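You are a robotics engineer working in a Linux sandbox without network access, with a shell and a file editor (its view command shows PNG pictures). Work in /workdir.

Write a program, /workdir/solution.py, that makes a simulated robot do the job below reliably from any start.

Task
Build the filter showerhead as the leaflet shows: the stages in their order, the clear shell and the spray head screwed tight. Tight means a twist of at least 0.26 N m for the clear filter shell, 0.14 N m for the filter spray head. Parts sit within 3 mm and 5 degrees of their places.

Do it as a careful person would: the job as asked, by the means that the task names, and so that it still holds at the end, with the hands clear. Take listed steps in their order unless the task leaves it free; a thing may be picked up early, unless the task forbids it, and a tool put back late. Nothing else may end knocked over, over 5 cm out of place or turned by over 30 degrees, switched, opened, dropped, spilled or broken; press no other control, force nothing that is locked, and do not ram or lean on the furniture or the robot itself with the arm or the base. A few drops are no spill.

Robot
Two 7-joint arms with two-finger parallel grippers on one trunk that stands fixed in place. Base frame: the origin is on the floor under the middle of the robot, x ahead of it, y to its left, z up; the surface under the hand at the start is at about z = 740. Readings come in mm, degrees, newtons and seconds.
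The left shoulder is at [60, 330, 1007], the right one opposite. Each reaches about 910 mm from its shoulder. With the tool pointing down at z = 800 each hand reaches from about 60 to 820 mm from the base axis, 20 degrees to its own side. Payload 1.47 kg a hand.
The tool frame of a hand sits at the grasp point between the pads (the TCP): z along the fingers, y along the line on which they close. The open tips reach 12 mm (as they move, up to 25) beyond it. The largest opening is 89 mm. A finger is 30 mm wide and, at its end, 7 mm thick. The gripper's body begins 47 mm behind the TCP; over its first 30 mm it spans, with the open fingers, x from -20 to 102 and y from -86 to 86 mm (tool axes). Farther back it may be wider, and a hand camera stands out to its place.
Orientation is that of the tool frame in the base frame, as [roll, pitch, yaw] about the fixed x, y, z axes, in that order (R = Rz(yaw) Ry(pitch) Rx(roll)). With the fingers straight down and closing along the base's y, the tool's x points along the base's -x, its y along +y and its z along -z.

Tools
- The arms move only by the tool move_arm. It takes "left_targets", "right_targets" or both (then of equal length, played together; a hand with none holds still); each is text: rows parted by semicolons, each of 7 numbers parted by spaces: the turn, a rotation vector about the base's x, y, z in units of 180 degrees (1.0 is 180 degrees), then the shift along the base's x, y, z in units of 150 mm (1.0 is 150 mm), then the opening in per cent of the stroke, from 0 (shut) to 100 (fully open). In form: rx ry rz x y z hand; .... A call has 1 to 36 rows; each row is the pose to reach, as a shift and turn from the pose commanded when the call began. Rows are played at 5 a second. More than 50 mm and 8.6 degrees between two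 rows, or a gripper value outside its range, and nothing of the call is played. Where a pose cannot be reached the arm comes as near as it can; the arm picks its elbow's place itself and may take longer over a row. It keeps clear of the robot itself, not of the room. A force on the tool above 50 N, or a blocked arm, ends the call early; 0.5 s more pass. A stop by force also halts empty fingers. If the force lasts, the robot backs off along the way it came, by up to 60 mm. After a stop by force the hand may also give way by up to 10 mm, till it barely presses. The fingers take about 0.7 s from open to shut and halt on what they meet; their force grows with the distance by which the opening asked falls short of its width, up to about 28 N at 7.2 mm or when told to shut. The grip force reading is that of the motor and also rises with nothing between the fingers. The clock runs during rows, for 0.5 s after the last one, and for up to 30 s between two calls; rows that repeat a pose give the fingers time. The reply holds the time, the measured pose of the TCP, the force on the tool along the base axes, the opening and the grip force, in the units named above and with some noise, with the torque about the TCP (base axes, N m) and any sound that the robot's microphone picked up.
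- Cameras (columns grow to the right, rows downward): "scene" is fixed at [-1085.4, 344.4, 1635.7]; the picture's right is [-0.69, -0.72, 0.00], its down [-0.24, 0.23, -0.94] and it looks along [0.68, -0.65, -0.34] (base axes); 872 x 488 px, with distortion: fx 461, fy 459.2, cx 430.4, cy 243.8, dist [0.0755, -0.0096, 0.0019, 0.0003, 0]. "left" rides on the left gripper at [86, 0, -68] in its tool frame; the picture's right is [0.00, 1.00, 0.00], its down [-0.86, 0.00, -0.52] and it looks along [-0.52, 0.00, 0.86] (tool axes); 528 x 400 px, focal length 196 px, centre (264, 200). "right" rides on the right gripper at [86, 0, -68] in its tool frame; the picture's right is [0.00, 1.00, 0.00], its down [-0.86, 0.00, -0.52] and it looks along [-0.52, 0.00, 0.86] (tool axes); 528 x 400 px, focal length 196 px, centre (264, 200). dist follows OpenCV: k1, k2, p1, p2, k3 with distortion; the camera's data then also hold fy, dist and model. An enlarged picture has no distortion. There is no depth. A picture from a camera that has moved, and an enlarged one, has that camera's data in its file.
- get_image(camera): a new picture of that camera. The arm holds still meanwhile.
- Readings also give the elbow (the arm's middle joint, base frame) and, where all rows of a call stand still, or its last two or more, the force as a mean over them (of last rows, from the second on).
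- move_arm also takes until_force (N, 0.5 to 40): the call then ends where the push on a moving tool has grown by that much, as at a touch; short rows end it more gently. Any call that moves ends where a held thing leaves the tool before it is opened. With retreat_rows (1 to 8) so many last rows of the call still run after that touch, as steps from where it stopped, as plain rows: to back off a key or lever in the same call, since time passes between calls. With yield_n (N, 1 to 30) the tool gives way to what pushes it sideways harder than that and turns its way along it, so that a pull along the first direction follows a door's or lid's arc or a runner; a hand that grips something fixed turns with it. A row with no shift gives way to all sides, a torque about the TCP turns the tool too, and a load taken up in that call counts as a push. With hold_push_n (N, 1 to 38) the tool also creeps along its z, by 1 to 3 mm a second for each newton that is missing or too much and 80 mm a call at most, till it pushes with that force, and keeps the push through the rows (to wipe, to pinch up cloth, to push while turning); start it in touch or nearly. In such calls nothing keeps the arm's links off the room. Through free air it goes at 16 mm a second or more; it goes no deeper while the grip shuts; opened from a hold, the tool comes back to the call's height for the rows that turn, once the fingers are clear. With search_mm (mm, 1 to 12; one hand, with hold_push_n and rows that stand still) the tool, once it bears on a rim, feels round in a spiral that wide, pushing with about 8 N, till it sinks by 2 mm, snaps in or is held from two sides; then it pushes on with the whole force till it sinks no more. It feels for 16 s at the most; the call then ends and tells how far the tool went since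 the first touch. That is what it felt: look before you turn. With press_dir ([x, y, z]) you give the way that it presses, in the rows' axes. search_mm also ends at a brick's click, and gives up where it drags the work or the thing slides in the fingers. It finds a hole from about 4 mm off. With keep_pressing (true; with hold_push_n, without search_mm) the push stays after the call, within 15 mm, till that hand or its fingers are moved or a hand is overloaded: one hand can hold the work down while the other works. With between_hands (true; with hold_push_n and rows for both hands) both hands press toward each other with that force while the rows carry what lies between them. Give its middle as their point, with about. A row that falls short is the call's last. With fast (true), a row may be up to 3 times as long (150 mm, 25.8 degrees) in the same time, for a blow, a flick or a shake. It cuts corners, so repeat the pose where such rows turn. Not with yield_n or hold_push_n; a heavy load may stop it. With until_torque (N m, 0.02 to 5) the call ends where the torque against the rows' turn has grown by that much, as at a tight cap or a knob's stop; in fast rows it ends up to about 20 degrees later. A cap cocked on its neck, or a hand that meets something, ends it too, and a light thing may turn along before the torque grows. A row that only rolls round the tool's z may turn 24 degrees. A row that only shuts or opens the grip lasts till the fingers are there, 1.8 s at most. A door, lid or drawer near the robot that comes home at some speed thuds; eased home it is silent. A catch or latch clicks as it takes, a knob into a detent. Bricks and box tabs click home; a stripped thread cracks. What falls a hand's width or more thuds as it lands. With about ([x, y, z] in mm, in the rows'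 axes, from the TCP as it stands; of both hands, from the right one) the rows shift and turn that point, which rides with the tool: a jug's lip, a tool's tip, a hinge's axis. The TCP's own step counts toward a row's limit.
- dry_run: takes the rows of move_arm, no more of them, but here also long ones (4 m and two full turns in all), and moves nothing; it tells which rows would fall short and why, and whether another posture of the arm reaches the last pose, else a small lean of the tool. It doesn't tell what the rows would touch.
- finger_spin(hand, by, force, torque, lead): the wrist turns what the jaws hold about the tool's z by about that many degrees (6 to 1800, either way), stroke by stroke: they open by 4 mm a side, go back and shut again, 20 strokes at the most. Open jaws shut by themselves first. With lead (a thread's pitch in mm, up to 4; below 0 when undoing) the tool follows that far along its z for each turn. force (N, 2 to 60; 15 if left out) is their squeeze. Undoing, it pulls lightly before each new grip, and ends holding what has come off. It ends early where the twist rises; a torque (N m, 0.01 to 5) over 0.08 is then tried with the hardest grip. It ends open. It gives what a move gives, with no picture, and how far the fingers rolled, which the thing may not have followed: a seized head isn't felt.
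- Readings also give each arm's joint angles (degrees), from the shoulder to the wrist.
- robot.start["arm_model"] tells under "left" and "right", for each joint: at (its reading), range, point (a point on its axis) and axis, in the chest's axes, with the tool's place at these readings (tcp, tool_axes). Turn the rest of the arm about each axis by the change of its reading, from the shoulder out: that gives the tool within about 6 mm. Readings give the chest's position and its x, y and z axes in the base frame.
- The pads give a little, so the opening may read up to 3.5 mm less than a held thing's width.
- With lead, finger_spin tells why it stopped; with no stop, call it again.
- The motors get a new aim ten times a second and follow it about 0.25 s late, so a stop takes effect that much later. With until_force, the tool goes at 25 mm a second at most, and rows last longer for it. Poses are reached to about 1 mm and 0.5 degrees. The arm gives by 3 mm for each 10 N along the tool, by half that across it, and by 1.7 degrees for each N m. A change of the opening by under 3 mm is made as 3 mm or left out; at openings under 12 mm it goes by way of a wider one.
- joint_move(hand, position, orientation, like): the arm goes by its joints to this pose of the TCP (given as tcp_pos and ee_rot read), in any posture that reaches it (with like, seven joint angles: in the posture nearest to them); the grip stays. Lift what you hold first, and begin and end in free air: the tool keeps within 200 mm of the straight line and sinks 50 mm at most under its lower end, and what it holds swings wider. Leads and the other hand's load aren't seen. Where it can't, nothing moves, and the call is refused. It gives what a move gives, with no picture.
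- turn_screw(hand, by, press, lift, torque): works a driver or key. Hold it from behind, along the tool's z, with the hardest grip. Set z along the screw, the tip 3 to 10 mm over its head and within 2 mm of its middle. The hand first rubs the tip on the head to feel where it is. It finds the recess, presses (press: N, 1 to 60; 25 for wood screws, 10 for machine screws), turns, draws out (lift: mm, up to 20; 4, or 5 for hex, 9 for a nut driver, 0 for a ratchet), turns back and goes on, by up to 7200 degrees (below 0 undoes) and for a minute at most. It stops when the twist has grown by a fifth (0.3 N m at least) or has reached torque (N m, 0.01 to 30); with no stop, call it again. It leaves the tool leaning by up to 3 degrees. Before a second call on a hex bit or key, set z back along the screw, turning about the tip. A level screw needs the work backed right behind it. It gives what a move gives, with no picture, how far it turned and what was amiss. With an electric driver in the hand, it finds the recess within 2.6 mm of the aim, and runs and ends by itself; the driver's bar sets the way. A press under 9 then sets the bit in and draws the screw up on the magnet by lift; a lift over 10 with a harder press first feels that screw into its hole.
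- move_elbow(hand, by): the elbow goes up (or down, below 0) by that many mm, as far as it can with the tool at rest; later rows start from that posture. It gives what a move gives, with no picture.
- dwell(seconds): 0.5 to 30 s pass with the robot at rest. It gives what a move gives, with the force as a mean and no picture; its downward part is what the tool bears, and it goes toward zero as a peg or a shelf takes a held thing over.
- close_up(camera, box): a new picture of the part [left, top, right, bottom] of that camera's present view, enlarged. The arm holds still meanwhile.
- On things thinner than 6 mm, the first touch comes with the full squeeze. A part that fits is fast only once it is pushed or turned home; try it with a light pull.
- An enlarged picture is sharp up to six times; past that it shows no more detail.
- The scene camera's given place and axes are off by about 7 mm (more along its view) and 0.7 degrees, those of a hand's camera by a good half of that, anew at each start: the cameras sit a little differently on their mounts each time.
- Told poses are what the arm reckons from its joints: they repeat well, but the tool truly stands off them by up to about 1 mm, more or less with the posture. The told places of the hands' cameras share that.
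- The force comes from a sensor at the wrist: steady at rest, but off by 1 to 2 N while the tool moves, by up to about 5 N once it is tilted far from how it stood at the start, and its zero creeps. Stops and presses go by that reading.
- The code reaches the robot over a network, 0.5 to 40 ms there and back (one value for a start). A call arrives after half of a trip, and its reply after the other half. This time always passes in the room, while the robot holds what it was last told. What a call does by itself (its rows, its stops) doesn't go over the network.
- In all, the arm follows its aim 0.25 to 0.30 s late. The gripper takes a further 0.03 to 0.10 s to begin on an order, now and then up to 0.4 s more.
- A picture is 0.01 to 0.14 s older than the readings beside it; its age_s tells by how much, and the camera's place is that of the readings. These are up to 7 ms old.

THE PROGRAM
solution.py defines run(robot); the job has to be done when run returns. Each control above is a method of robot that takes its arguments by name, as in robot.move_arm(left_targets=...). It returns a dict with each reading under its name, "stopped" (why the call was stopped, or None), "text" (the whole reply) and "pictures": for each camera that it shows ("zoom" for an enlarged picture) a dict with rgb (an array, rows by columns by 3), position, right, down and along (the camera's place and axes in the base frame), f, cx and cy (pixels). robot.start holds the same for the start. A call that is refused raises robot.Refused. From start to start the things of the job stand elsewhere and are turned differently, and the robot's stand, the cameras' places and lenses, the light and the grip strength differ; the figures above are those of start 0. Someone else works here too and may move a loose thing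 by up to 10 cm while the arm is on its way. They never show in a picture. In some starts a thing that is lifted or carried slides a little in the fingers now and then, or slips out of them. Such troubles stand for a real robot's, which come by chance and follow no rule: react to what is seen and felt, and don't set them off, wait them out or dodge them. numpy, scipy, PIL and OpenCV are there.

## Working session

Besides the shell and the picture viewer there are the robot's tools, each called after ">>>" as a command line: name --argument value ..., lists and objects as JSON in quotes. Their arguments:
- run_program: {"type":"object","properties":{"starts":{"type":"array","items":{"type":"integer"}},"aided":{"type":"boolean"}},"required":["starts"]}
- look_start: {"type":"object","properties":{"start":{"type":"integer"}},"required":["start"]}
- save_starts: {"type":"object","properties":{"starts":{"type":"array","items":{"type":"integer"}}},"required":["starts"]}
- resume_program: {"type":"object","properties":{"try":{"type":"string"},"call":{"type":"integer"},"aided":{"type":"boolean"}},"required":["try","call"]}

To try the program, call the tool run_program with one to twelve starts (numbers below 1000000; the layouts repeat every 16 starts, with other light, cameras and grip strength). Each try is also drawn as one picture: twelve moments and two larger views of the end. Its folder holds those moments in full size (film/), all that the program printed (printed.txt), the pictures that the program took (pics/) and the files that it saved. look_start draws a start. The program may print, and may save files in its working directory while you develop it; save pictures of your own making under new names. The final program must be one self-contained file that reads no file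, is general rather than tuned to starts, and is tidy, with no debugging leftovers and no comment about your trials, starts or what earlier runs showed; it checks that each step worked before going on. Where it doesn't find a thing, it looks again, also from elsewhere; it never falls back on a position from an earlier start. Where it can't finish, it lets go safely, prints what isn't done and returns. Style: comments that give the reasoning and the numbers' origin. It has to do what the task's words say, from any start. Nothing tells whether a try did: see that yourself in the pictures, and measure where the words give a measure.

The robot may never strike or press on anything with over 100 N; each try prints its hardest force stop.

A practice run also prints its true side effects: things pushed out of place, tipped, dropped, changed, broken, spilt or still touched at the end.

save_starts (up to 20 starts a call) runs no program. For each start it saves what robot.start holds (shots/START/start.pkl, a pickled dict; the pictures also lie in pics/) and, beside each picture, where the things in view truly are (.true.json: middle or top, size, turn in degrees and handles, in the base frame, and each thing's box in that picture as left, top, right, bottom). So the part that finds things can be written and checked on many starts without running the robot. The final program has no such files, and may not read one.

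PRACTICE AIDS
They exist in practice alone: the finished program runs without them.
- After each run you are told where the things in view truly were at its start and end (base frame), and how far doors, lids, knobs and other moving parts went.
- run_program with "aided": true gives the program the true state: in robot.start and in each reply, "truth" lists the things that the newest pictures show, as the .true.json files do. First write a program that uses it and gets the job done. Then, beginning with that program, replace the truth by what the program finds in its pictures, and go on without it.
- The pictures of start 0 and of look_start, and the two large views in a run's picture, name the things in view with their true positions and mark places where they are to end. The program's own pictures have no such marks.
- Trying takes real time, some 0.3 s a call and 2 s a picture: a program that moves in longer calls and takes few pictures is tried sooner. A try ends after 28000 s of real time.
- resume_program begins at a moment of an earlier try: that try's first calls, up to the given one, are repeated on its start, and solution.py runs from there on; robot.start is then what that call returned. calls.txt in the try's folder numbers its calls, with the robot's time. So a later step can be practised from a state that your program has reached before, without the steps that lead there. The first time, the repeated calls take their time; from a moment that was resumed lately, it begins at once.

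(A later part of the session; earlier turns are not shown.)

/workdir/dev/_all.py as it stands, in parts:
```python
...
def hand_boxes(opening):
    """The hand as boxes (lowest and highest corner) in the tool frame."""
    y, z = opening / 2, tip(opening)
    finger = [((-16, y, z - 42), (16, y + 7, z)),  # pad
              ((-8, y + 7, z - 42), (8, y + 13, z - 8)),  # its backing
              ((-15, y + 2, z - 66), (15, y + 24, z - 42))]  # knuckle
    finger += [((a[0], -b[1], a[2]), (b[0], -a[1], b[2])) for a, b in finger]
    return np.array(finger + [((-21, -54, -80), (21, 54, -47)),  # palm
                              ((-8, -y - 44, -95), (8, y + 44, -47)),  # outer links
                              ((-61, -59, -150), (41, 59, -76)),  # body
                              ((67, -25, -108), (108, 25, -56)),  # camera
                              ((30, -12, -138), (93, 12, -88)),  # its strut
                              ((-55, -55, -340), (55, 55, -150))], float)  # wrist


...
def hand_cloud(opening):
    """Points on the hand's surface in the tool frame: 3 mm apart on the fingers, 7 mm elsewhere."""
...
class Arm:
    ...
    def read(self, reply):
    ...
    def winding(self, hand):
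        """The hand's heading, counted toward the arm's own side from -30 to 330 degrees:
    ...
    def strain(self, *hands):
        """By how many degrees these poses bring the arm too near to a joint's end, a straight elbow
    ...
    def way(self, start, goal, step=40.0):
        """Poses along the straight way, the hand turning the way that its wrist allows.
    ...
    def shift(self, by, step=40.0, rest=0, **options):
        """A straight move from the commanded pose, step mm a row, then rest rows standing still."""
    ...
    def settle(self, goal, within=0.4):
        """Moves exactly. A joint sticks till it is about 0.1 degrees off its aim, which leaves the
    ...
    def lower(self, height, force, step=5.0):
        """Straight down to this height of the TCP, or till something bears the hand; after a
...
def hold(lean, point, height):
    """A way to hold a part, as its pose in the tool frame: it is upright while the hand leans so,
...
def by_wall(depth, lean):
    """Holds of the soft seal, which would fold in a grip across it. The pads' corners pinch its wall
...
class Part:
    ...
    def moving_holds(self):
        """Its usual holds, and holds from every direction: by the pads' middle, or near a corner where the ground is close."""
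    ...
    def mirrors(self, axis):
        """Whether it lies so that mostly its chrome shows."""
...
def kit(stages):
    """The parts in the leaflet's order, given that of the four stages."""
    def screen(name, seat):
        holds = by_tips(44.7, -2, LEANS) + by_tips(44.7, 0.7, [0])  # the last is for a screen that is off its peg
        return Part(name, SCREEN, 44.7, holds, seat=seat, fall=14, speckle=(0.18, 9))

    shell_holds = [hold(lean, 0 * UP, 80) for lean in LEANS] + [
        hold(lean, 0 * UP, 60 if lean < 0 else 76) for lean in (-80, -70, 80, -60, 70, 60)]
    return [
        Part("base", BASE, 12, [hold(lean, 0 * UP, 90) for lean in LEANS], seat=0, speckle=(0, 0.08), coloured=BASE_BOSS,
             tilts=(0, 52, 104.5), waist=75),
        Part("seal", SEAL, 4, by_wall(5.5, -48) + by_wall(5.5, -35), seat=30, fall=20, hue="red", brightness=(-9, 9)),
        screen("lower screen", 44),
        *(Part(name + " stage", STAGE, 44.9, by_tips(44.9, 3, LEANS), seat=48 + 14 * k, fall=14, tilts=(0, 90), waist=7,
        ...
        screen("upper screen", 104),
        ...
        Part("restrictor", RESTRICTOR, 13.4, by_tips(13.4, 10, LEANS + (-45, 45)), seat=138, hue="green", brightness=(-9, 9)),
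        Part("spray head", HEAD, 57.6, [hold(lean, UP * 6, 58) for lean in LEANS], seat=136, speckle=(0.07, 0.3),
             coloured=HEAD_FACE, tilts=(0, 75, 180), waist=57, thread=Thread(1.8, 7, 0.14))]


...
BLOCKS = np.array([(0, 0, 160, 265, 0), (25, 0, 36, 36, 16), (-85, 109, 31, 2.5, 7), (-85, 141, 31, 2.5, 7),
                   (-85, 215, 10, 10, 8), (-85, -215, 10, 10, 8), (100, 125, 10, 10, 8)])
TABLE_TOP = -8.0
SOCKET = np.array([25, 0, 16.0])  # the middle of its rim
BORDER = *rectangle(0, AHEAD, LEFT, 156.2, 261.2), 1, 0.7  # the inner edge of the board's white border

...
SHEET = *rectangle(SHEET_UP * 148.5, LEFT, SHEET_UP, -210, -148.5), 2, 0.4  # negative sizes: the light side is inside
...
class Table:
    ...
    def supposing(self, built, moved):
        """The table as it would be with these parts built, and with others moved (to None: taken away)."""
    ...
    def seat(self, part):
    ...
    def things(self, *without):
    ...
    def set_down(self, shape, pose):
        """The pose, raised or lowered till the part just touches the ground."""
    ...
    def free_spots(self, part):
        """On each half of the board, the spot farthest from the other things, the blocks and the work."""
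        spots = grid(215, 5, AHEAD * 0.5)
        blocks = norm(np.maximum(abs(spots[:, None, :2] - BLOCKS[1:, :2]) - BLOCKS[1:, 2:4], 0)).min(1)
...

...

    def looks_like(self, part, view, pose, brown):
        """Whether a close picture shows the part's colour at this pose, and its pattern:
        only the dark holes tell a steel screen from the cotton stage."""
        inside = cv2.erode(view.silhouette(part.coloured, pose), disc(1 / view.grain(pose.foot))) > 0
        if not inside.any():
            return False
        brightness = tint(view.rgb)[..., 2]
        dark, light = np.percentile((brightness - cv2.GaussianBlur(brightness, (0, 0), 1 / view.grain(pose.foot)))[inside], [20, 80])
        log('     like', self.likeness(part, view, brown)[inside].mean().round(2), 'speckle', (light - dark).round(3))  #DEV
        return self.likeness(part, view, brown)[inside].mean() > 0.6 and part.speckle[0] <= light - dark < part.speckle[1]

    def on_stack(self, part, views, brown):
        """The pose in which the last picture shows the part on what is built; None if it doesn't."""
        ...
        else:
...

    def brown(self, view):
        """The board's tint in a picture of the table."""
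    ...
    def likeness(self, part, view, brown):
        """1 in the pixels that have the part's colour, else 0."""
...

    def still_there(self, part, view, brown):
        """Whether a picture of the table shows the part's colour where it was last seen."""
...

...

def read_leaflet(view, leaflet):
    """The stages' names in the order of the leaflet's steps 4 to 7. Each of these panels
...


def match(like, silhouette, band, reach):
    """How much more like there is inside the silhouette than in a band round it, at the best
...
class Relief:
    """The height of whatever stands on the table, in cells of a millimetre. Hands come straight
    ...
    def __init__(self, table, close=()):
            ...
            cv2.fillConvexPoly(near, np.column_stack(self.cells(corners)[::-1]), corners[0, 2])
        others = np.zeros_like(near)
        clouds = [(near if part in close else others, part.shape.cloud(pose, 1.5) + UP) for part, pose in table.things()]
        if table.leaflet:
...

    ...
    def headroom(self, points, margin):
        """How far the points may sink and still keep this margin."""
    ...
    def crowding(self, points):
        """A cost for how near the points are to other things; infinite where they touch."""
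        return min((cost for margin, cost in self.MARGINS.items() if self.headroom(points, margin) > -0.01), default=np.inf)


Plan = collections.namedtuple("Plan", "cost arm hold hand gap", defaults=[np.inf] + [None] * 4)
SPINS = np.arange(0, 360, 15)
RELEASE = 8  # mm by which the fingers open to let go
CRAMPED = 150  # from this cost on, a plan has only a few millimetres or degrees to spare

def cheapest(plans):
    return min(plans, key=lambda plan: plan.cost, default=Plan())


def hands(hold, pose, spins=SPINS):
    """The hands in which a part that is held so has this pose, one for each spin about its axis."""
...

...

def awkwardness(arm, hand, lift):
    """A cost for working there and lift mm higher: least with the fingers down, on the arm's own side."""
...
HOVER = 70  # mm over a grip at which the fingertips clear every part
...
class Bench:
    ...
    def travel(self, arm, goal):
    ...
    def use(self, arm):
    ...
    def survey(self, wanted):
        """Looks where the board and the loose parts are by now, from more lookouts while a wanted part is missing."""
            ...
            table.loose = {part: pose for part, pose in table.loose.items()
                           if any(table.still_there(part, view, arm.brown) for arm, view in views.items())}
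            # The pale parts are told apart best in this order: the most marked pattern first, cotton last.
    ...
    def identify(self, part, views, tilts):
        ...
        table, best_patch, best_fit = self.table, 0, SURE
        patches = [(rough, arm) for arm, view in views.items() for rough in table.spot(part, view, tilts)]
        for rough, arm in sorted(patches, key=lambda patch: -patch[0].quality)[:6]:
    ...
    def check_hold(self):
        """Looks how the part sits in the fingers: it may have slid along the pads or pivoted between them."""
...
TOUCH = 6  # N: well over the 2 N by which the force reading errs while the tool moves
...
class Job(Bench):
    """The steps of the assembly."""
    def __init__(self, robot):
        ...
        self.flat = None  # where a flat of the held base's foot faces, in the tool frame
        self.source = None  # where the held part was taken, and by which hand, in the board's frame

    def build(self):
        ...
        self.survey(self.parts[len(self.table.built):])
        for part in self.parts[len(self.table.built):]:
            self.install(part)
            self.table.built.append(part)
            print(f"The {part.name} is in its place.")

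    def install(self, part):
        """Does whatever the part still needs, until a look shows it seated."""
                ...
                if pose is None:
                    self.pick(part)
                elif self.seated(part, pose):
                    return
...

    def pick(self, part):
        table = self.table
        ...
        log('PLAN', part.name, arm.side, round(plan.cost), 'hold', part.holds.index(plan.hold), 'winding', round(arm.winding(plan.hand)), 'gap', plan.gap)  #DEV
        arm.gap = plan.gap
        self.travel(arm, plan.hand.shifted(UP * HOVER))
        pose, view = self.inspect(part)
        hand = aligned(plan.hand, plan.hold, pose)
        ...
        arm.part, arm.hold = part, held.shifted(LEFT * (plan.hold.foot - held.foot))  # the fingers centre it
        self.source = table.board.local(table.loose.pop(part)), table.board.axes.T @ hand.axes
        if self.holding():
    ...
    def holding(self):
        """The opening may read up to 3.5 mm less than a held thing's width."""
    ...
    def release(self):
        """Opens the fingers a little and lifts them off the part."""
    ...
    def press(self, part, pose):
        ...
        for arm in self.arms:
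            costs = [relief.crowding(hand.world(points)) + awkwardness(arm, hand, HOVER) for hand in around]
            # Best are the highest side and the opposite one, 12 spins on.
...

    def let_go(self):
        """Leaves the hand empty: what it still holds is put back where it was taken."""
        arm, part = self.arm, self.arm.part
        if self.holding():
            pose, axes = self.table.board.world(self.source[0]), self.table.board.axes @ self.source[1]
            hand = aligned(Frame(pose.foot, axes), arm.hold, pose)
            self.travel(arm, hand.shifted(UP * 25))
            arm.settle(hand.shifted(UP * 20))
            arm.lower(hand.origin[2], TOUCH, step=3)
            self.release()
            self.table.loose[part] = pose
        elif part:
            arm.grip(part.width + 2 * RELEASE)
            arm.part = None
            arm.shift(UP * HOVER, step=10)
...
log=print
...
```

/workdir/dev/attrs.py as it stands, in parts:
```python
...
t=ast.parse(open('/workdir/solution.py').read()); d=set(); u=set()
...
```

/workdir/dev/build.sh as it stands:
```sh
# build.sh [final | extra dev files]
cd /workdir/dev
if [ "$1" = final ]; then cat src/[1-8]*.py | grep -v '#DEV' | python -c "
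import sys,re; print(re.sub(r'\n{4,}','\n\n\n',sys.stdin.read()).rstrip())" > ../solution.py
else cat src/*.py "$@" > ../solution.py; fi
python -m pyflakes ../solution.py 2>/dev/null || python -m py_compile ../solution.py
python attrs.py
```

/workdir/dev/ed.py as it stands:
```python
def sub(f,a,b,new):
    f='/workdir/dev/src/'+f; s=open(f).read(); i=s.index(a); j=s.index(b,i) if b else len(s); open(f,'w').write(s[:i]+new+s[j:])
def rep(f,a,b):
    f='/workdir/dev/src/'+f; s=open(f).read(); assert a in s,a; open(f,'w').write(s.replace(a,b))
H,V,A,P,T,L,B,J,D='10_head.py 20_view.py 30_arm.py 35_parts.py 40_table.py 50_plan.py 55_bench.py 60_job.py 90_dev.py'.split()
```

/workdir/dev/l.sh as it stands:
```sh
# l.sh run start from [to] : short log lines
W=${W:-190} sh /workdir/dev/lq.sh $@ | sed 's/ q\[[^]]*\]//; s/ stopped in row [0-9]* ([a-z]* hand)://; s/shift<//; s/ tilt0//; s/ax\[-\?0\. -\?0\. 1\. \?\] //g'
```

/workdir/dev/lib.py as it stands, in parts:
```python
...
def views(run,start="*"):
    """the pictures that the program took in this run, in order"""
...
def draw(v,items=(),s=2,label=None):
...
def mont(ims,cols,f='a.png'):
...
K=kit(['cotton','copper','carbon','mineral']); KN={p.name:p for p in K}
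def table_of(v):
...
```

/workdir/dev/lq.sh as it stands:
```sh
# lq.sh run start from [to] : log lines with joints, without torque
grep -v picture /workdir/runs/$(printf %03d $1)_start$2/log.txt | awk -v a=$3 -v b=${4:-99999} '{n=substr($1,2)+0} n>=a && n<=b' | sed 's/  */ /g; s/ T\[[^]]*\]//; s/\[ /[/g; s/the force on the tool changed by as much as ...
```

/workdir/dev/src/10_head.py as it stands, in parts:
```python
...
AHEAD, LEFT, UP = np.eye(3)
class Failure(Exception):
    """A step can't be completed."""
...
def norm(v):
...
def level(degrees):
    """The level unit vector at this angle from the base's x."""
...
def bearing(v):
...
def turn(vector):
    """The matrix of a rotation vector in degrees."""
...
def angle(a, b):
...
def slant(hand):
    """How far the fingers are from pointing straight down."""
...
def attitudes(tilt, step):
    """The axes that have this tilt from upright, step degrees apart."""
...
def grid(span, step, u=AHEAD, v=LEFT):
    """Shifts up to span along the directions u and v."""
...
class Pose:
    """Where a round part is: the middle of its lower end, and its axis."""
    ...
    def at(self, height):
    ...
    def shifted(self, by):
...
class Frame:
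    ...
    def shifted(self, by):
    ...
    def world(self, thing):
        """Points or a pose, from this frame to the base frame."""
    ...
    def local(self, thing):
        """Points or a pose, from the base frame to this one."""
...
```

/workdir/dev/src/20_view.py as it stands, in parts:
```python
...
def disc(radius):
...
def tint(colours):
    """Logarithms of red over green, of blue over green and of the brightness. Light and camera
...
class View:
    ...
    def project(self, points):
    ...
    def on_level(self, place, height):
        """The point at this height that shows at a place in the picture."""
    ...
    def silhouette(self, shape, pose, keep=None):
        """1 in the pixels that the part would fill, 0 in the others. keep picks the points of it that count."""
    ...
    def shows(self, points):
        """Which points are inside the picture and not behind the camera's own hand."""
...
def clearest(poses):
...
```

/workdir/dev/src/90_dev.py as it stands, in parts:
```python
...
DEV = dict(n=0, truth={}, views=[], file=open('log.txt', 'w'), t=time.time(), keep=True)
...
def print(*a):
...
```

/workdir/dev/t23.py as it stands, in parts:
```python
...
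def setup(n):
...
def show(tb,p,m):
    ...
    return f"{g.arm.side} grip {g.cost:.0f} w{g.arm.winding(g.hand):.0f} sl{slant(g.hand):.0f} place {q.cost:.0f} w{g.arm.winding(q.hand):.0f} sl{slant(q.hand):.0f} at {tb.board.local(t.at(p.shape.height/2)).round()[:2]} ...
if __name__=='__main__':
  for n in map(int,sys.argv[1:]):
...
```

```bash
cd /workdir/dev && python - <<'E'
from ed import *
sub(L,'def awkwardness(',None,'''def awkwardness(arm, hand):
    """A cost for working there: least with the fingers down, on the arm's own side."""
    return 0.8 * slant(hand) + 0.03 * abs(arm.winding(hand) - 90) + 0.03 * (400 - arm.sign * hand.origin[1])


def strained(plans, lift):
    """The cheapest plan, counting the arm's strain at its hand and lift mm higher."""
    return cheapest(plans, lambda plan: 2 * plan.arm.strain(plan.hand, plan.hand.shifted(UP * lift)))


def plan_placing(arm, part, hold, target, relief, fall, spins=SPINS):
    """The best hand for letting go of the part at the target, or up to fall mm above it where there is no room."""
    cloud, plans = np.r_[hand_cloud(round(part.width)), hand_cloud(round(part.width + RELEASE))], []
    for hand in hands(hold, target, spins):
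        points = hand.world(cloud)
        above = max(0, -relief.headroom(points, 2))
        if above <= fall:
            cost = above + relief.crowding(points + UP * above) + awkwardness(arm, hand)
            plans.append(Plan(cost, arm, hold, hand.shifted(UP * above)))
    return strained(plans, 35 - min(relief.headroom(target.foot[None], 2), 0))  # the part comes down over the tube


def plan_grip(arm, part, hold, pose, relief):
    """The best hand and opening for taking the part in this hold."""
    shut, plans = hand_cloud(round(part.width + 5)), []  # the fingers reach deeper as they close
    for hand in hands(hold, pose):
        cost, gap = min((relief.crowding(hand.world(np.r_[hand_cloud(round(gap)), shut])) + extra, gap)
                        for gap, extra in ((part.width + 18, 0), (part.width + 9, 20)))
        plans.append(Plan(cost + awkwardness(arm, hand), arm, hold, hand, gap))
    return strained(plans, HOVER)


def plan_grips(table, arms, part, holds, step):
    """The best grip of each arm on a loose part in each hold; a hold costs step more than the one before it."""
    relief = Relief(table, [part])
    grips = [(plan_grip(arm, part, hold, table.loose[part], relief), rank) for rank, hold in enumerate(holds) for arm in arms]
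    return [grip._replace(cost=grip.cost + step * rank) for grip, rank in grips]


def plan_transfer(table, arms, part):
    """The best grip on a loose part among those in which it can also be put in its place."""
    relief = Relief(table, table.built)
    return cheapest(plan_grips(table, arms, part, part.holds, 2),
                    lambda grip: plan_placing(grip.arm, part, grip.hold, table.seat(part), relief, part.fall).cost)


def plan_move(table, arms, part, before):
    """For a part that can't go straight onto the parts before it: a grip, and a pose in which to lay it down so
    that it can, or at least rests in a less awkward attitude. None if there is no such move."""
    grips = plan_grips(table, arms, part, part.moving_holds(), 0.4)
    relief = Relief(table.supposing(table.built, {part: None}))
    present = np.argmin(abs(np.array(part.tilts) - angle(table.loose[part].axis, UP)))
    for tilt in part.tilts[:present + 1]:
        moves = []
        for spot, axis in itertools.product(table.free_spots(part), attitudes(tilt, 45)):
            target = table.set_down(part.shape, Pose(spot - axis * part.shape.height / 2, axis))
            moves.append((cheapest(grips, lambda grip: plan_placing(grip.arm, part, grip.hold, target, relief, 0).cost), target))
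        # Along the base's y, a lying part can be taken again from either end.
        for grip, target in sorted(moves, key=lambda move: move[0].cost + 40 * abs(move[1].axis[0])):
            if grip.cost < np.inf and (tilt != part.tilts[present]
                                       or plan_transfer(table.supposing(before, {part: target}), arms, part).cost < CRAMPED):
                return grip, target
    return None

''')
sub(L,'def cheapest(','def hands(','''def cheapest(plans, surcharge=lambda plan: 0):
    """The surcharge is slow to reckon, so it is added only to the plans that can still win."""
    best = Plan()
    for plan in sorted(plans, key=lambda plan: plan.cost):
        if plan.cost < best.cost:
            best = min(best, plan._replace(cost=plan.cost + surcharge(plan)), key=lambda plan: plan.cost)
    return best


''')
rep(L,'''        return min((cost for margin, cost in self.MARGINS.items() if self.headroom(points, margin) > -0.01), default=np.inf)''',
'''        kept = itertools.takewhile(lambda margin: self.headroom(points, margin) > -0.01, self.MARGINS)
        return min((self.MARGINS[margin] for margin in kept), default=np.inf)''')
rep(J,'''            costs = [relief.crowding(hand.world(points)) + awkwardness(arm, hand, HOVER) for hand in around]''',
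'''            costs = [strained([Plan(relief.crowding(hand.world(points)) + awkwardness(arm, hand), arm, hand=hand)], HOVER).cost
                     for hand in around]''')
rep(T,'grid(215, 5, AHEAD * 0.5)','grid(195, 5, AHEAD * 0.45)')
rep(J,'''        for part in self.parts[len(self.table.built):]:
            self.install(part)
''','''        cramped = [part for part in self.table.loose if self.cramped(part)]
        for part in self.parts[len(self.table.built):]:
            # The work grows tall, so what lies too near to it is moved away while the hand can still get at it.
            cramped = [other for other in cramped if other in self.table.loose and not self.make_room(other)]
            self.install(part)
''')
rep(J,'''    def install(self, part):''','''    def cramped(self, part):
        """Whether a loose part will be hard to take once the parts before it are built."""
        cost = plan_transfer(self.table.supposing(self.parts[:self.parts.index(part)], {}), self.arms, part).cost
        log('LATER', part.name, round(cost, 0))  #DEV
        return cost >= (CRAMPED if part.tilts[0] else np.inf)  # a lying part needs room to spare, since it may roll

    def make_room(self, part):
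        """Tells whether the part is out of the cramp."""
        try:
            self.survey([part])
            if part in self.table.loose and self.cramped(part):
                return self.move(part)
            return True
        except Failure as trouble:
            print(f"Trouble moving the {part.name}: {trouble}.")
            self.let_go()
            self.survey([part])
            return False

    def install(self, part):''')
sub(J,'    def pick(self, part):','        arm.gap = plan.gap\n        self.travel(arm, plan.hand.shifted(UP * HOVER))\n        pose, view','''    def fetch(self, part):
        """Takes a loose part for putting it in; or else moves it to where it can be taken so."""
        self.survey([part])
        if part not in self.table.loose:
            raise Failure("it isn't in sight")
        plan = plan_transfer(self.table, self.arms, part)
        if plan.cost < np.inf:
            self.pick(part, plan)
        elif not self.move(part):
            raise Failure("there is no room to take it")

    def move(self, part):
        """Lays a loose part down in a better place or attitude. Tells whether there was one."""
        move = plan_move(self.table, self.arms, part, self.parts[:self.parts.index(part)])
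        if move:
            log('MOVE', part.name, move[1])  #DEV
            self.pick(part, move[0])
            self.source = self.table.board.local(move[1])
            self.let_go()
        return bool(move)

    def pick(self, part, plan):
        arm, table = self.use(plan.arm), self.table
        log('PLAN', part.name, arm.side, round(plan.cost), 'hold', plan.hold, 'winding', round(arm.winding(plan.hand)), 'gap', plan.gap)  #DEV
''')
rep(J,'''                    self.pick(part)
''','''                    self.fetch(part)
''')
rep(J,'self.source = table.board.local(table.loose.pop(part)), table.board.axes.T @ hand.axes','self.source = table.board.local(table.loose.pop(part))')
rep(J,"self.source = None  # where the held part was taken, and by which hand, in the board's frame","self.source = None  # where the held part can be laid down, in the board's frame")
sub(J,'    def let_go(self):','        elif part:','''    def let_go(self):
        """Leaves the hand empty; what it still holds is laid down gently."""
        arm, part = self.arm, self.arm.part
        if self.holding():
            pose = self.table.board.world(self.source)
            hand = plan_placing(arm, part, arm.hold, pose, Relief(self.table), 4).hand
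            if hand is None:
                raise Failure(f"there is no room to lay the {part.name} down")
            self.travel(arm, hand.shifted(UP * 25))
            arm.settle(hand.shifted(UP * 20))
            arm.lower(hand.origin[2], TOUCH, step=3)
            self.release()
            self.table.loose[part] = pose
''')
E
python - <<'E'
import re
s=open('/workdir/dev/t23.py').read()
i=s.index('    g,q=m'); j=s.index("if __name__")
s=s[:i]+'''    g,t=m; q=plan_placing(g.arm,p,g.hold,t,Relief(tb.supposing(tb.built,{p:None})),0)
    return f"{g.arm.side} grip {g.cost:.0f} w{g.arm.winding(g.hand):.0f} sl{slant(g.hand):.0f} place {q.cost:.0f} w{g.arm.winding(q.hand):.0f} sl{slant(q.hand):.0f} at {tb.board.local(t.at(p.shape.height/2)).round()[:2]} ax {t.axis.round(1)}"
'''+s[j:]
open('/workdir/dev/t23.py','w').write(s)
E
sh build.sh; cat > t24.py <<'E'
from t23 import *
rng=np.random.default_rng(int(sys.argv[1]))
for name,tilt in [('spray head',180),('spray head',180),('spray head',75),('spray head',75),('base',104.5),('base',104.5),('base',52),('base',52),('cotton stage',90),('shell',0)]:
    n=rng.choice([0,1,2,3,4,5,6,7,9,10,11,12,13,14,15]); tb,arms=setup(n); p=KN[name]; k=K.index(p); t=time.time()
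    ax=turn(level(rng.uniform(0,360))*tilt)@UP
    P=tb.set_down(p.shape,Pose(tb.loose[p].at(p.shape.height/2)-ax*p.shape.height*.3,ax)); tb=tb.supposing(K[:k],{p:P})
    c=plan_transfer(tb,arms,p).cost
    print(n,name,tilt,round(bearing(ax)),round(c,0),show(tb,p,plan_move(tb,arms,p,K[:k])) if c==np.inf else '',round(time.time()-t),'s',flush=True)
E
export OMP_NUM_THREADS=1; (python t23.py 2 7 12; python t24.py 1) > o1 & (python t23.py 11 13 15; python t24.py 2) > o2; wait; cat o1 o2
```

```text
unknown attrs: []
unused: [] ['mirrors']
2 194.0 right grip 95 w185 sl0 place 3 w90 sl1 at [  67. -195.] ax [ 0. -1. -0.] 10 s
7 inf right grip 47 w188 sl2 place 7 w90 sl1 at [ -63. -125.] ax [ 0.  1. -0.] 16 s
12 inf right grip 23 w139 sl2 place 5 w90 sl1 at [  88. -195.] ax [ 0.  1. -0.] 10 s
7 spray head 180 -108 inf left grip 120 w75 sl60 place 49 w270 sl45 at [ 88. 195.] ax [ 0.  -1.   0.3] 6 s
7 spray head 180 -38 inf left grip 120 w75 sl60 place 49 w270 sl45 at [ 88. 195.] ax [ 0.  -1.   0.3] 9 s
13 spray head 75 22 inf left grip 95 w202 sl0 place 80 w210 sl75 at [  88. -195.] ax [0. 0. 1.] 9 s
15 spray head 75 62 102.0  1 s
4 base 104.5 57 inf left grip 112 w237 sl15 place 80 w90 sl90 at [ 88. 195.] ax [0. 0. 1.] 6 s
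13 base 104.5 108 inf right grip 141 w72 sl29 place 82 w180 sl75 at [ 72. 185.] ax [0. 0. 1.] 6 s
1 base 52 -179 70.0  2 s
0 base 52 104 61.0  1 s
13 cotton stage 90 -166 inf left grip 153 w14 sl30 place 95 w90 sl60 at [ 72. 185.] ax [0. 0. 1.] 7 s
4 shell 0 0 16.0  3 s
11 inf right grip 30 w89 sl1 place 11 w90 sl1 at [ -86. -115.] ax [ 0.  1. -0.] 18 s
13 inf right grip 28 w73 sl1 place 9 w90 sl1 at [  20. -180.] ax [ 0.  1. -0.] 15 s
15 inf left grip 41 w146 sl2 place 16 w90 sl1 at [ -88. -115.] ax [ 0.  1. -0.] 16 s
13 spray head 180 -163 inf left grip 142 w75 sl60 place 46 w270 sl45 at [ 88. 195.] ax [ 0.  -1.   0.3] 8 s
3 spray head 180 23 inf left grip 112 w90 sl30 place 83 w90 sl75 at [ 88. 195.] ax [ 0.  -1.   0.3] 11 s
6 spray head 75 126 87.0  1 s
1 spray head 75 172 96.0  1 s
15 base 104.5 -70 inf left grip 123 w110 sl30 place 81 w240 sl75 at [ -88. -115.] ax [0. 0. 1.] 7 s
2 base 104.5 9 inf right grip 102 w171 sl29 place 64 w60 sl75 at [  38. -195.] ax [0. 0. 1.] 5 s
3 base 52 112 66.0  1 s
10 base 52 -36 67.0  1 s
12 cotton stage 90 151 inf NO MOVE 18 s
6 shell 0 0 19.0  3 s
```

```bash
cd /workdir/dev && python - <<'E'
from ed import *
rep(A,'''((-55, -55, -340), (55, 55, -150))], float)  # wrist''','''((-55, -55, -210), (55, 55, -150)),  # flange
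                              ((-75, -75, -340), (75, 75, -210))], float)  # wrist''')
sub(T,'    def looks_like(','    def on_stack(','''    def looks_like(self, part, view, pose, brown):
        """Whether a close picture shows the part's colour at this pose, and its pattern: only the dark
        holes tell a steel screen from the cotton stage. For chrome, the outline has to do."""
        inside = cv2.erode(view.silhouette(part.coloured, pose), disc(1 / view.grain(pose.foot))) > 0
        if part.mirrors(pose.axis) or not inside.any():
            return part.mirrors(pose.axis)
        brightness = tint(view.rgb)[..., 2]
        dark, light = np.percentile((brightness - cv2.GaussianBlur(brightness, (0, 0), 1 / view.grain(pose.foot)))[inside], [20, 80])
        log('     like', self.likeness(part, view, brown)[inside].mean().round(2), 'speckle', (light - dark).round(3))  #DEV
        return self.likeness(part, view, brown)[inside].mean() > 0.6 and part.speckle[0] <= light - dark < part.speckle[1]

''')
sub(T,'    def still_there(','def read_leaflet','''    def appearance(self, part, axis, view):
        """The shape by which the part shows in a picture of the table, and 1 in the pixels that may belong to it."""
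        if not part.mirrors(axis):
            return part.coloured, self.likeness(part, view, self.brown(view))
        # Chrome has no colour of its own, but it stands out from the 120 mm of ground round it.
        ground = cv2.medianBlur(view.rgb.astype(np.uint8), 2 * int(60 / self.grain(view)) + 1)
        return part.shape, cv2.morphologyEx(np.float32(norm(tint(view.rgb) - tint(ground * 1.0)) > 0.2), cv2.MORPH_CLOSE, disc(1))

    def grain(self, view):
        return view.grain(view.on_level(view.middle, self.board.origin[2]))

    def still_there(self, part, view):
        """Whether a picture of the table shows the part where it was last seen."""
        pose, grain = self.loose[part], self.grain(view)
        shape, like = self.appearance(part, pose.axis, view)
        merit, by = match(like, view.silhouette(shape, pose), 2 + 5 / grain, 8)
        if merit: log('   still', part.name, round(merit, 2), round(norm(by) * grain, 1))  #DEV
        return merit > 0.3 and norm(by) * grain < 4

    def spot(self, part, view, tilt):
        """Rough poses, with the axis at this tilt, in which the part would account for a patch in a picture of the table."""
        axes, middle, grain = attitudes(tilt, 10), part.shape.height / 2, self.grain(view)
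        shape, like = self.appearance(part, axes[0], view)
        # Where other things are known to show, a colour says little either way.
        if self.leaflet:
            cv2.fillConvexPoly(like, cv2.convexHull(view.project(self.leaflet.world(SHEET[0])).astype(np.int32)), 0.4)
        for other, pose in self.things(part):
            like[view.silhouette(other.shape, pose) > 0] *= 0.3
        size = part.shape.radius / grain
        patches = cv2.GaussianBlur(like, (0, 0), 0.75 * size) - cv2.GaussianBlur(like, (0, 0), 1.5 * size)
        rows, columns = np.nonzero((patches == cv2.dilate(patches, disc(size))) & (patches > 0.015))
        found = []
        for seed in np.c_[columns, rows][np.argsort(-patches[rows, columns])[:8]]:
            matches = []
            for axis in axes:
                pose = self.set_down(part.shape, Pose(view.on_level(seed, self.board.origin[2]) - axis * middle, axis))
                patch = shape.cloud(pose).mean(0)
                pose = pose.shifted(view.on_level(seed, patch[2]) - patch)
                merit, by = match(like, view.silhouette(shape, pose), 2 + 5 / grain, int(size) + 2)
                place = view.on_level(view.project(pose.at(middle)) + by, pose.at(middle)[2])
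                matches.append(Pose(place - axis * middle, axis, merit))
            found.append(clearest(matches))
        return [pose for pose in found if pose.quality > 0.3 and view.shows(pose.at(middle))]


''')
rep(B,'table.still_there(part, view, arm.brown) for arm, view in views.items()','table.still_there(part, view) for view in views.values()')
rep(B,'for arm, view in views.items() for rough in table.spot(part, view, tilts)]','for arm, view in views.items() for tilt in tilts for rough in table.spot(part, view, tilt)]')
E
sh build.sh; cat > t25.py <<'E'
from lib import *
run,start,a,b=map(int,sys.argv[1:5]); p=KN[sys.argv[5]]
V=[v for v in views(run,start) if a<=v.n<=b and v.info['why']=='survey']
ims=[]
for v in V:
    tb=table_of(v); t=v.info['truths'][p.name.split()[-1]]; o=[]
    for tilt in p.tilts:
        o+=[(round(q.quality,2),tilt,int(norm(q.at(p.shape.height/2)-t['centre']))) for q in tb.spot(p,v,tilt)]
    print(v.n,v.side,t['tilt'],sorted(o)[::-1][:7])
    if len(ims)<3 and v.side==sys.argv[6]:
        l=tb.appearance(p,-UP,v)[1]; im=draw(v,s=1); im[...,1]=np.maximum(im[...,1],l*200); ims.append(im)
mont(ims,3)
E
python t25.py 49 37 421 460 'spray head' left
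```

```text
unknown attrs: []
unused: [] []
421 left 180 [(0.56, 75, 149), (0.55, 75, 29), (0.49, 75, 236), (0.48, 0, 250), (0.44, 0, 298), (0.42, 180, 247), (0.42, 0, 392)]
422 right 180 [(0.57, 75, 599), (0.56, 75, 243), (0.54, 75, 480), (0.47, 0, 433), (0.45, 0, 318), (0.42, 0, 546), (0.4, 180, 482)]
431 left 180 [(0.73, 180, 2), (0.67, 75, 445), (0.58, 75, 16), (0.55, 75, 152), (0.52, 0, 285), (0.51, 0, 262), (0.48, 0, 330)]
432 right 180 [(0.66, 75, 250), (0.6, 75, 536), (0.59, 0, 329), (0.57, 180, 531), (0.56, 75, 479), (0.53, 0, 449), (0.45, 75, 275)]
441 left 180 [(0.67, 180, 5), (0.62, 0, 274), (0.61, 75, 593), (0.57, 180, 592), (0.52, 75, 44), (0.42, 0, 622), (0.38, 0, 272)]
442 right 180 [(0.6, 75, 249), (0.5, 75, 986), (0.5, 0, 712), (0.49, 75, 954), (0.48, 180, 245), (0.45, 0, 706), (0.43, 0, 465)]
451 left 180 [(0.77, 180, 3), (0.6, 75, 14), (0.59, 0, 254), (0.57, 0, 294), (0.56, 75, 220), (0.45, 180, 231), (0.42, 75, 331)]
452 right 180 [(0.6, 75, 767), (0.6, 75, 258), (0.54, 0, 493), (0.52, 75, 940), (0.51, 0, 347), (0.48, 75, 823), (0.43, 180, 767)]
```

View /workdir/dev/a.png

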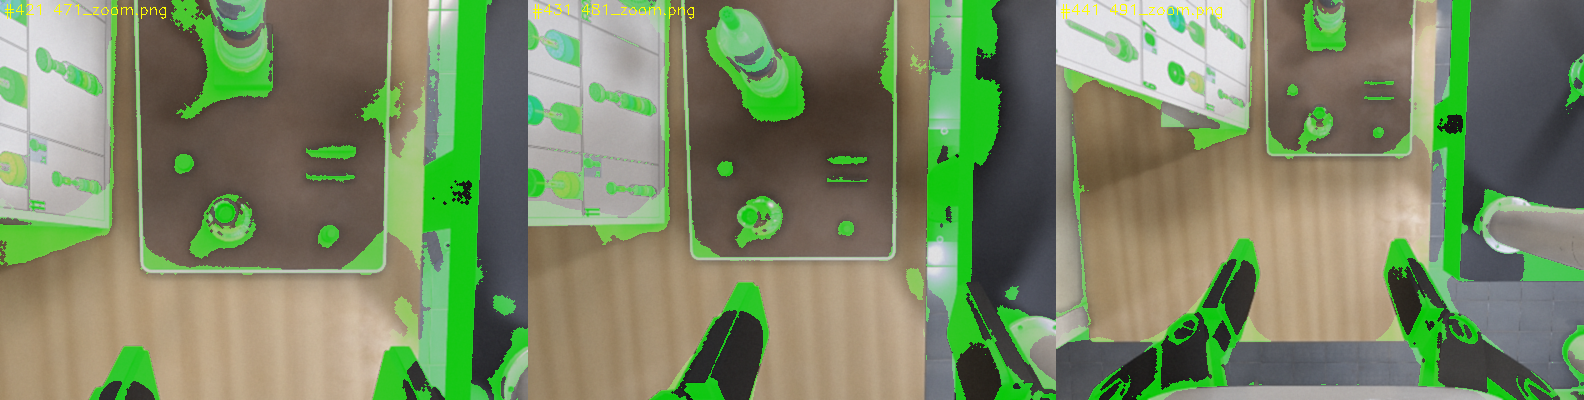

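```bash
cd /workdir/dev && python - <<'E'
from ed import *
sub(T,'        # Chrome has no colour','    def grain(self, view)','''        # Chrome has no colour of its own, but unlike shadows and edges its gleams vary in every direction.
        size = 3 + int(4 / self.grain(view))
        gleams = cv2.cornerMinEigenVal(tint(cv2.GaussianBlur(view.rgb, (0, 0), 0.7))[..., 2], size) > 0.025 ** 2
        return part.shape, cv2.morphologyEx(np.float32(gleams), cv2.MORPH_CLOSE, disc(size))

''')
rep(T,'''        return [pose for pose in found if pose.quality > 0.3 and view.shows(pose.at(middle))]''','''        return [pose for pose in found if pose.quality > 0.3 and view.shows(pose.at(middle))]''')
rep(T,'''        found = []
        for seed in np.c_[columns, rows][np.argsort(-patches[rows, columns])[:8]]:
''','''        seeds = [seed for seed in np.c_[columns, rows][np.argsort(-patches[rows, columns])]
                 if (abs(self.board.local(view.on_level(seed, self.board.origin[2]))[:2]) < BLOCKS[0, 2:4] + STRAY).all()]
        found = []
        for seed in seeds[:8]:
''')
rep(T,'TABLE_TOP = -8.0\n','TABLE_TOP = -8.0\nSTRAY = 250  # mm beyond the board up to which parts are sought; the arms reach no farther\n')
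E
python t25.py 49 37 421 460 'spray head' left
```

```text
421 left 180 [(0.84, 180, 3), (0.54, 75, 308), (0.54, 75, 13), (0.51, 75, 283), (0.48, 75, 152), (0.48, 0, 250), (0.47, 180, 275)]
422 right 180 [(0.49, 75, 340), (0.47, 0, 433), (0.46, 75, 350), (0.45, 0, 318), (0.42, 0, 546), (0.4, 0, 444), (0.39, 180, 343)]
431 left 180 [(0.81, 180, 2), (0.65, 75, 15), (0.58, 75, 315), (0.55, 75, 158), (0.52, 75, 289), (0.52, 0, 285), (0.51, 180, 280)]
432 right 180 [(0.6, 75, 345), (0.59, 0, 329), (0.54, 75, 451), (0.53, 180, 423), (0.53, 0, 449), (0.48, 180, 355), (0.45, 75, 212)]
441 left 180 [(0.79, 180, 1), (0.64, 75, 11), (0.62, 0, 274), (0.61, 75, 264), (0.51, 75, 292), (0.5, 75, 427), (0.48, 180, 444)]
442 right 180 [(0.58, 0, 170), (0.54, 75, 245), (0.52, 75, 605), (0.52, 75, 431), (0.52, 75, 363), (0.5, 75, 354), (0.49, 75, 584)]
451 left 180 [(0.92, 180, 0), (0.67, 75, 14), (0.59, 0, 254), (0.57, 0, 294), (0.52, 75, 152), (0.5, 75, 280), (0.49, 75, 416)]
452 right 180 [(0.59, 75, 460), (0.56, 75, 353), (0.54, 0, 493), (0.52, 75, 386), (0.51, 0, 347), (0.49, 180, 463), (0.41, 180, 400)]
```

View /workdir/dev/a.png

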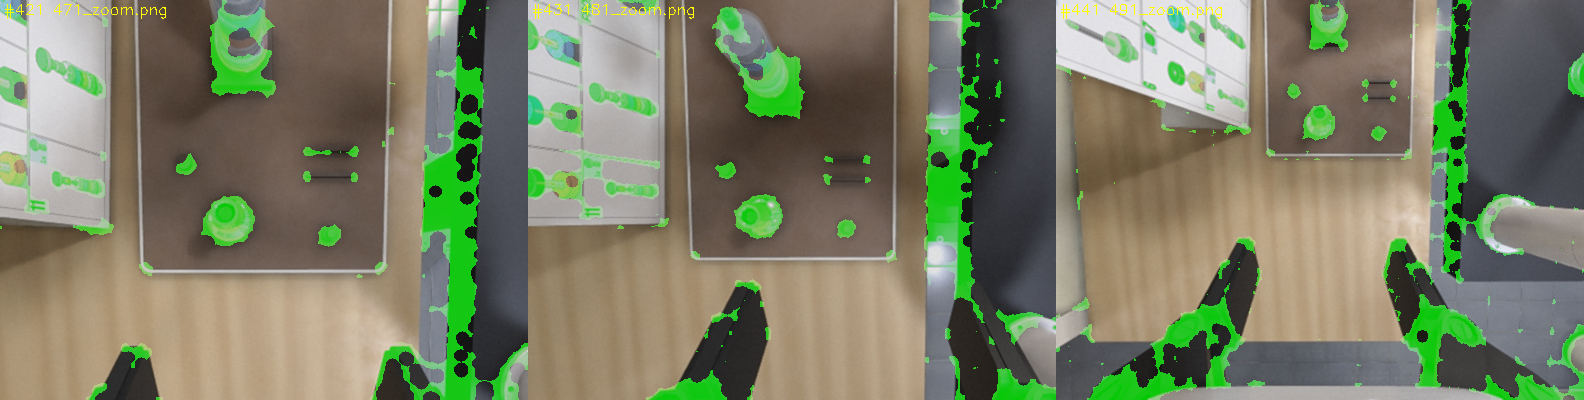

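```bash
cd /workdir/dev && python - <<'E'
from ed import *
rep(T,'''0.7))[..., 2], size) > 0.025 ** 2
        return part.shape, cv2.morphologyEx(np.float32(gleams), cv2.MORPH_CLOSE, disc(size))''','''0.7))[..., 2], size)
        gleams = gleams > max(0.025 ** 2, 6 * np.percentile(gleams, 40))  # well over the sensor's grain
        return part.shape, cv2.morphologyEx(np.float32(gleams), cv2.MORPH_CLOSE, disc(size))''')
E
python t25.py 49 37 421 432 'spray head' left; python resume.py 49 37 422
```

```text
421 left 180 [(0.84, 180, 3), (0.54, 75, 308), (0.54, 75, 13), (0.51, 75, 283), (0.48, 75, 152), (0.48, 0, 250), (0.47, 180, 275)]
422 right 180 [(0.49, 75, 340), (0.47, 0, 433), (0.46, 75, 350), (0.45, 0, 318), (0.42, 0, 546), (0.4, 0, 444), (0.39, 180, 343)]
431 left 180 [(0.81, 180, 2), (0.65, 75, 15), (0.58, 75, 315), (0.55, 75, 158), (0.52, 75, 289), (0.52, 0, 285), (0.51, 180, 280)]
432 right 180 [(0.6, 75, 345), (0.59, 0, 329), (0.54, 75, 451), (0.53, 180, 423), (0.53, 0, 449), (0.48, 180, 355), (0.45, 75, 212)]
unknown attrs: []
unused: [] []
```

>>> resume_program --try "049_start37" --call 422 --aided true

```text
start 37: the program ran to its end; ended at 1048 s after 156 calls; force stops 0; side effects: none; picture: runs/050_start37/film.png
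truly, at the start (base frame, mm): shower filter base middle [323.0, -137.0, 809.0], turned 119.0 degrees; filter housing seal middle [359.0, 34.0, 757.0], turned -90.0 degrees; steel filter screen middle [359.0, 125.0, 758.0], turned -90.0 degrees; cotton filter stage middle [438.0, -396.0, 747.0], turned -150.0 degrees; copper filter stage middle [529.0, 199.0, 747.0], turned 80.0 degrees; carbon filter stage middle [426.0, -170.0, 755.0], turned 9.0 degrees; mineral filter stage middle [430.0, 155.0, 755.0], turned 25.0 degrees; steel filter screen middle [359.0, -305.0, 758.0], turned -90.0 degrees; flow restrictor middle [377.0, -28.0, 757.0], turned -120.0 degrees; clear filter shell middle [554.0, -167.0, 776.0], turned 110.0 degrees; filter spray head middle [529.0, 108.0, 780.0], turned -128.0 degrees; brown work board middle [444.0, -90.0, 752.0], turned -90.0 degrees; shower filter leaflet middle [732.0, -96.0, 873.0], turned -92.0 degrees
truly, at the end (base frame, mm): shower filter base middle [469.0, -90.0, 809.0], turned 87.0 degrees; filter housing seal middle [469.0, -90.0, 780.0], turned -111.0 degrees; steel filter screen middle [469.0, -90.0, 854.0], turned -94.0 degrees; cotton filter stage middle [469.0, -91.0, 803.0], turned -155.0 degrees; copper filter stage middle [469.0, -90.0, 817.0], turned -105.0 degrees; carbon filter stage middle [469.0, -90.0, 831.0], turned 80.0 degrees; mineral filter stage middle [469.0, -90.0, 845.0], turned -38.0 degrees; flow restrictor middle [469.0, -90.0, 895.0], turned -107.0 degrees; clear filter shell middle [469.0, -90.0, 837.0], turned 91.0 degrees; filter spray head middle [469.0, -90.0, 916.0], turned 119.0 degrees
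truly, parts that move: heated towel rail switch slides from 0 (shut) to 13 (open) mm: 0 at the start, 0 to 0 on the way, 0 at the end
#574 The spray head is tightened with 0.28 N m.
#576 The showerhead is built.
578 calls 38 pictures 619 s, cpu 53
```

```bash
cd /workdir/dev && sh l.sh 50 37 422 520 | grep -E 'PLAN|MOVE|INSPECT|THERE|HOLD|LOWERED|candidate|still|lower<|grip<|ABOVE' | cut -c1-190
```

```text
#426 still spray head 0.01 13.8
#427 candidate spray head [251.6 20.2 739.7] q0.49 -> [259. 20.8 739.7] q0.13 ERR[-228. -85.2 -7.8] true tilt 180 yaw -46.0
#428 candidate spray head [247.9 -256. 739.7] q0.46 -> [241.5 -255.4 739.7] q0.12 ERR[-245.5 -361.4 -7.8] true tilt 180 yaw -46.0
#429 candidate spray head [251.9 -103.6 739.7] q0.44 -> [259. -102.2 739.7] q0.14 ERR[-228. -208.2 -7.8] true tilt 180 yaw -46.0
#430 candidate spray head [245.3 277.2 739.7] q0.43 -> [252.8 285.8 739.7] q0.09 ERR[-234.2 179.8 -7.8] true tilt 180 yaw -46.0
#431 candidate spray head [137. 288.6 739.7] q0.43 -> [127.2 297.7 739.7] q0.11 ERR[-359.8 191.7 -7.8] true tilt 180 yaw -46.0
#432 candidate spray head [180.6 -210.6 739.7] q0.41 -> [183.2 -205.6 739.7] q0.09 ERR[-303.8 -311.6 -7.8] true tilt 180 yaw -46.0
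#437 candidate spray head [488.6 106.4 812.7] ax[0. -0. -1.] q0.83 -> [487.4 105.4 812.6] ax[-0. -0. -1.] q0.56 ERR[0.4 -0.6 0.1] true tilt 180 yaw -46.0
#437 MOVE spray head [533. -316.2 762.2] ax[0. 0.97 0.26] q0.00
#438 PLAN spray head right 130 hold [38.4 0. -11.2] ax[-0.87 0. 0.5 ] q0.00 winding 195 gap 75.6
#441 INSPECT spray head [487.4 105.4 812.6] ax[-0. -0. -1.] q0.56 -> [488. 105.7 812.3] ax[0. -0. -1.] q0.77 ERR[1.1 -0.3 -0.2] true tilt 180 yaw -46.0
#445 lower<pick<move r t807 p[479.3 107.9 773.6] w195 tilt60 F[-0.7 0.3 -1.3] op75.1 g0.1
#446 THERE [-0. 0.05 0.03] [488. 105.7 812.3] ax[0. -0. -1.] q0.84 ERR[1.1 -0.3 -0.2] true tilt 180 yaw -46.0
#447 grip<pick<move r t809 p[479.2 107.8 773.7] w195 tilt60 F[-0.2 0.7 -1.5] op57.1 g28.1
#455 lower<let_go<move r t828 p[532.9 -281.4 781.2] w270 tilt45 F[-0.6 0.5 -2.2] op57.1 g27.8
#456 grip<release<let_go r t829 p[532.9 -281.5 781.2] w270 tilt45 F[-0.7 0.2 -1.9] op66.5 g0.0
#462 still spray head 0.56 9.2
#463 candidate spray head [252.2 18.8 739.7] q0.49 -> [259.4 16.9 739.7] q0.13 ERR[-272.6 302.9 1.2] true tilt 75 yaw 157.0
#464 candidate spray head [244.1 -252.1 739.7] q0.46 -> [240.1 -254.6 739.7] q0.14 ERR[-291.9 31.4 1.2] true tilt 75 yaw 157.0
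#465 candidate spray head [136.3 286. 739.7] q0.45 -> [127.8 279.9 739.7] q0.16 ERR[-404.2 565.9 1.2] true tilt 75 yaw 157.0
#466 candidate spray head [249.6 -101.1 739.7] q0.45 -> [259. -101.9 739.7] q0.14 ERR[-273. 184.1 1.2] true tilt 75 yaw 157.0
#467 candidate spray head [247. 276.5 739.7] q0.44 -> [255.9 276.3 739.7] q0.09 ERR[-276.1 562.3 1.2] true tilt 75 yaw 157.0
#468 candidate spray head [159.7 199. 739.7] q0.39 -> [166.5 192.9 739.7] q0.11 ERR[-365.5 479. 1.2] true tilt 75 yaw 157.0
#473 candidate spray head [533.4 -319.7 762.2] ax[0. 0.97 0.26] q0.65 -> [532.5 -317.2 762.3] ax[-0.01 0.97 0.26] q0.76 ERR[0.3 0.2 -0.4] true tilt 75 yaw 157.0
#474 candidate spray head [538. -266.8 812.7] ax[0. -0. -1.] q0.62 -> [531.1 -276.2 812.7] ax[-0. 0. -1.] q0.24 ERR[-0.9 9.8 9.2] true tilt 75 yaw 157.0
#475 candidate spray head [227.7 -99.5 739.7] q0.61 -> [219.9 -105. 739.7] q0.19 ERR[-312.2 181. 1.2] true tilt 75 yaw 157.0
#476 candidate spray head [237.9 -99.1 754.2] ax[-0.97 0. 0.26] q0.57 -> [238.2 -103.7 754.2] ax[-0.97 -0.01 0.26] q0.31 ERR[-325.2 181.9 -8.5] true tilt 75 yaw 157.0
#477 candidate spray head [240.4 -250.2 754.2] ax[-0.97 0. 0.26] q0.56 -> [240.8 -243.5 753.3] ax[-0.96 -0.02 0.29] q0.30 ERR[-322.4 41.9 -8.4] true tilt 75 yaw 157.0
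#478 candidate spray head [227.2 -259.7 739.7] q0.55 -> [229. -252. 739.7] q0.15 ERR[-303. 34. 1.2] true tilt 75 yaw 157.0
#478 MOVE spray head [531.4 -285. 747.7] q0.00
#479 PLAN spray head right 81 hold [-49.4 0. 39.8] ax[0.87 0. -0.5 ] q0.00 winding 90 gap 75.6
#481 INSPECT spray head [532.5 -317.2 762.3] ax[-0.01 0.97 0.26] q0.76 -> [532.5 -317.9 762.4] ax[-0.01 0.97 0.26] q0.89 ERR[0.2 -0.5 -0.2] true tilt 75 yaw 157.0
#485 lower<pick<move r t879 p[532.1 -260.2 787.7] w89 tilt15 F[-0.3 -0.1 -0.8] op75.1 g0.0
#486 THERE [0.01 0. -0.04] [532.5 -317.9 762.4] ax[-0.01 0.97 0.26] q0.94 ERR[0.2 -0.5 -0.2] true tilt 75 yaw 157.0
#487 grip<pick<move r t880 p[532.1 -260.1 787.7] w89 tilt15 F[-0.2 0. -0.6] op57.1 g28.1
#491 lower<let_go<move r t889 p[531.7 -294.4 810.1] w90 tilt61 F[-1.2 -0.2 -2.5] op57.1 g28.1
#492 grip<release<let_go r t890 p[531.8 -294.4 810.1] w90 tilt61 F[-1.1 -0.1 -1.9] op66.0 g0.1
#497 still spray head 0.94 0.0
#498 PLAN spray head right 13 hold [0. 0. 64.] ax[0. 0. -1.] q0.00 winding 90 gap 75.6
#500 INSPECT spray head [531.4 -285. 747.7] q0.00 -> [531.7 -284.9 748.2] q0.87 ERR[0.7 0.1 0.7] true tilt 0 yaw 121.0
#504 lower<pick<fetch r t912 p[532. -285.2 812.4] w90 F[-0.9 0. -0.6] op76.1 g0.1
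#505 THERE [0.03 -0.08 -0.04] [531.7 -285. 748.1] q0.88 ERR[0.7 -0. 0.6] true tilt 0 yaw 121.0
#506 grip<pick<fetch r t914 p[532. -285.2 812.7] w90 F[-0.8 0.1 -0.6] op57.1 g28.0
#511 HOLD spray head [470.2 -89.8 923.4] ax[-0.01 -0. 1. ] q0.88 -> [469.9 -89.8 923.5] q0.94 ERR[-0. 0.1 0. ] true tilt 0 yaw 121.0 | [469.9 -89.8 923.5] q0.94 [
#519 lower<insert r t935 p[470. -90.1 955.8] w90 F[-0.9 -0.8 -0.4] op57.1 g27.4 (force)
#520 lower<insert r t936 p[470.2 -90. 955.8] w90 F[-1.6 -0.9 3.3] op57.1 g27.8
```

```bash
cd /workdir/dev; python - <<'E'
from ed import *
rep(L,'''        others = np.zeros_like(near)
''','''        near, others = near - 1, np.zeros_like(near)  # fingertips may brush the ground
''')
E
cat > x2.py <<'E'
def _build(self):
    part = self.parts[1]
    for depth, lean in ((2.2, -48), (2.2, -30), (2.2, -15), (2.0, -6)):
        part.holds = by_wall(depth, lean)
        try:
            self.fetch(part)
            self.arm.shift(UP * 40); self.arm.shift(LEFT * 40); self.arm.shift(-LEFT * 40)
            self.check_hold()
            print('held', depth, lean, self.arm.opening)
        except Failure as e:
            print(f'fail {depth} {lean} {e}')
        self.let_go()
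    raise SystemError
Job.build = _build
E
python resume.py 45 24 111 x2.py
```

```text
unknown attrs: []
unused: [] []
```

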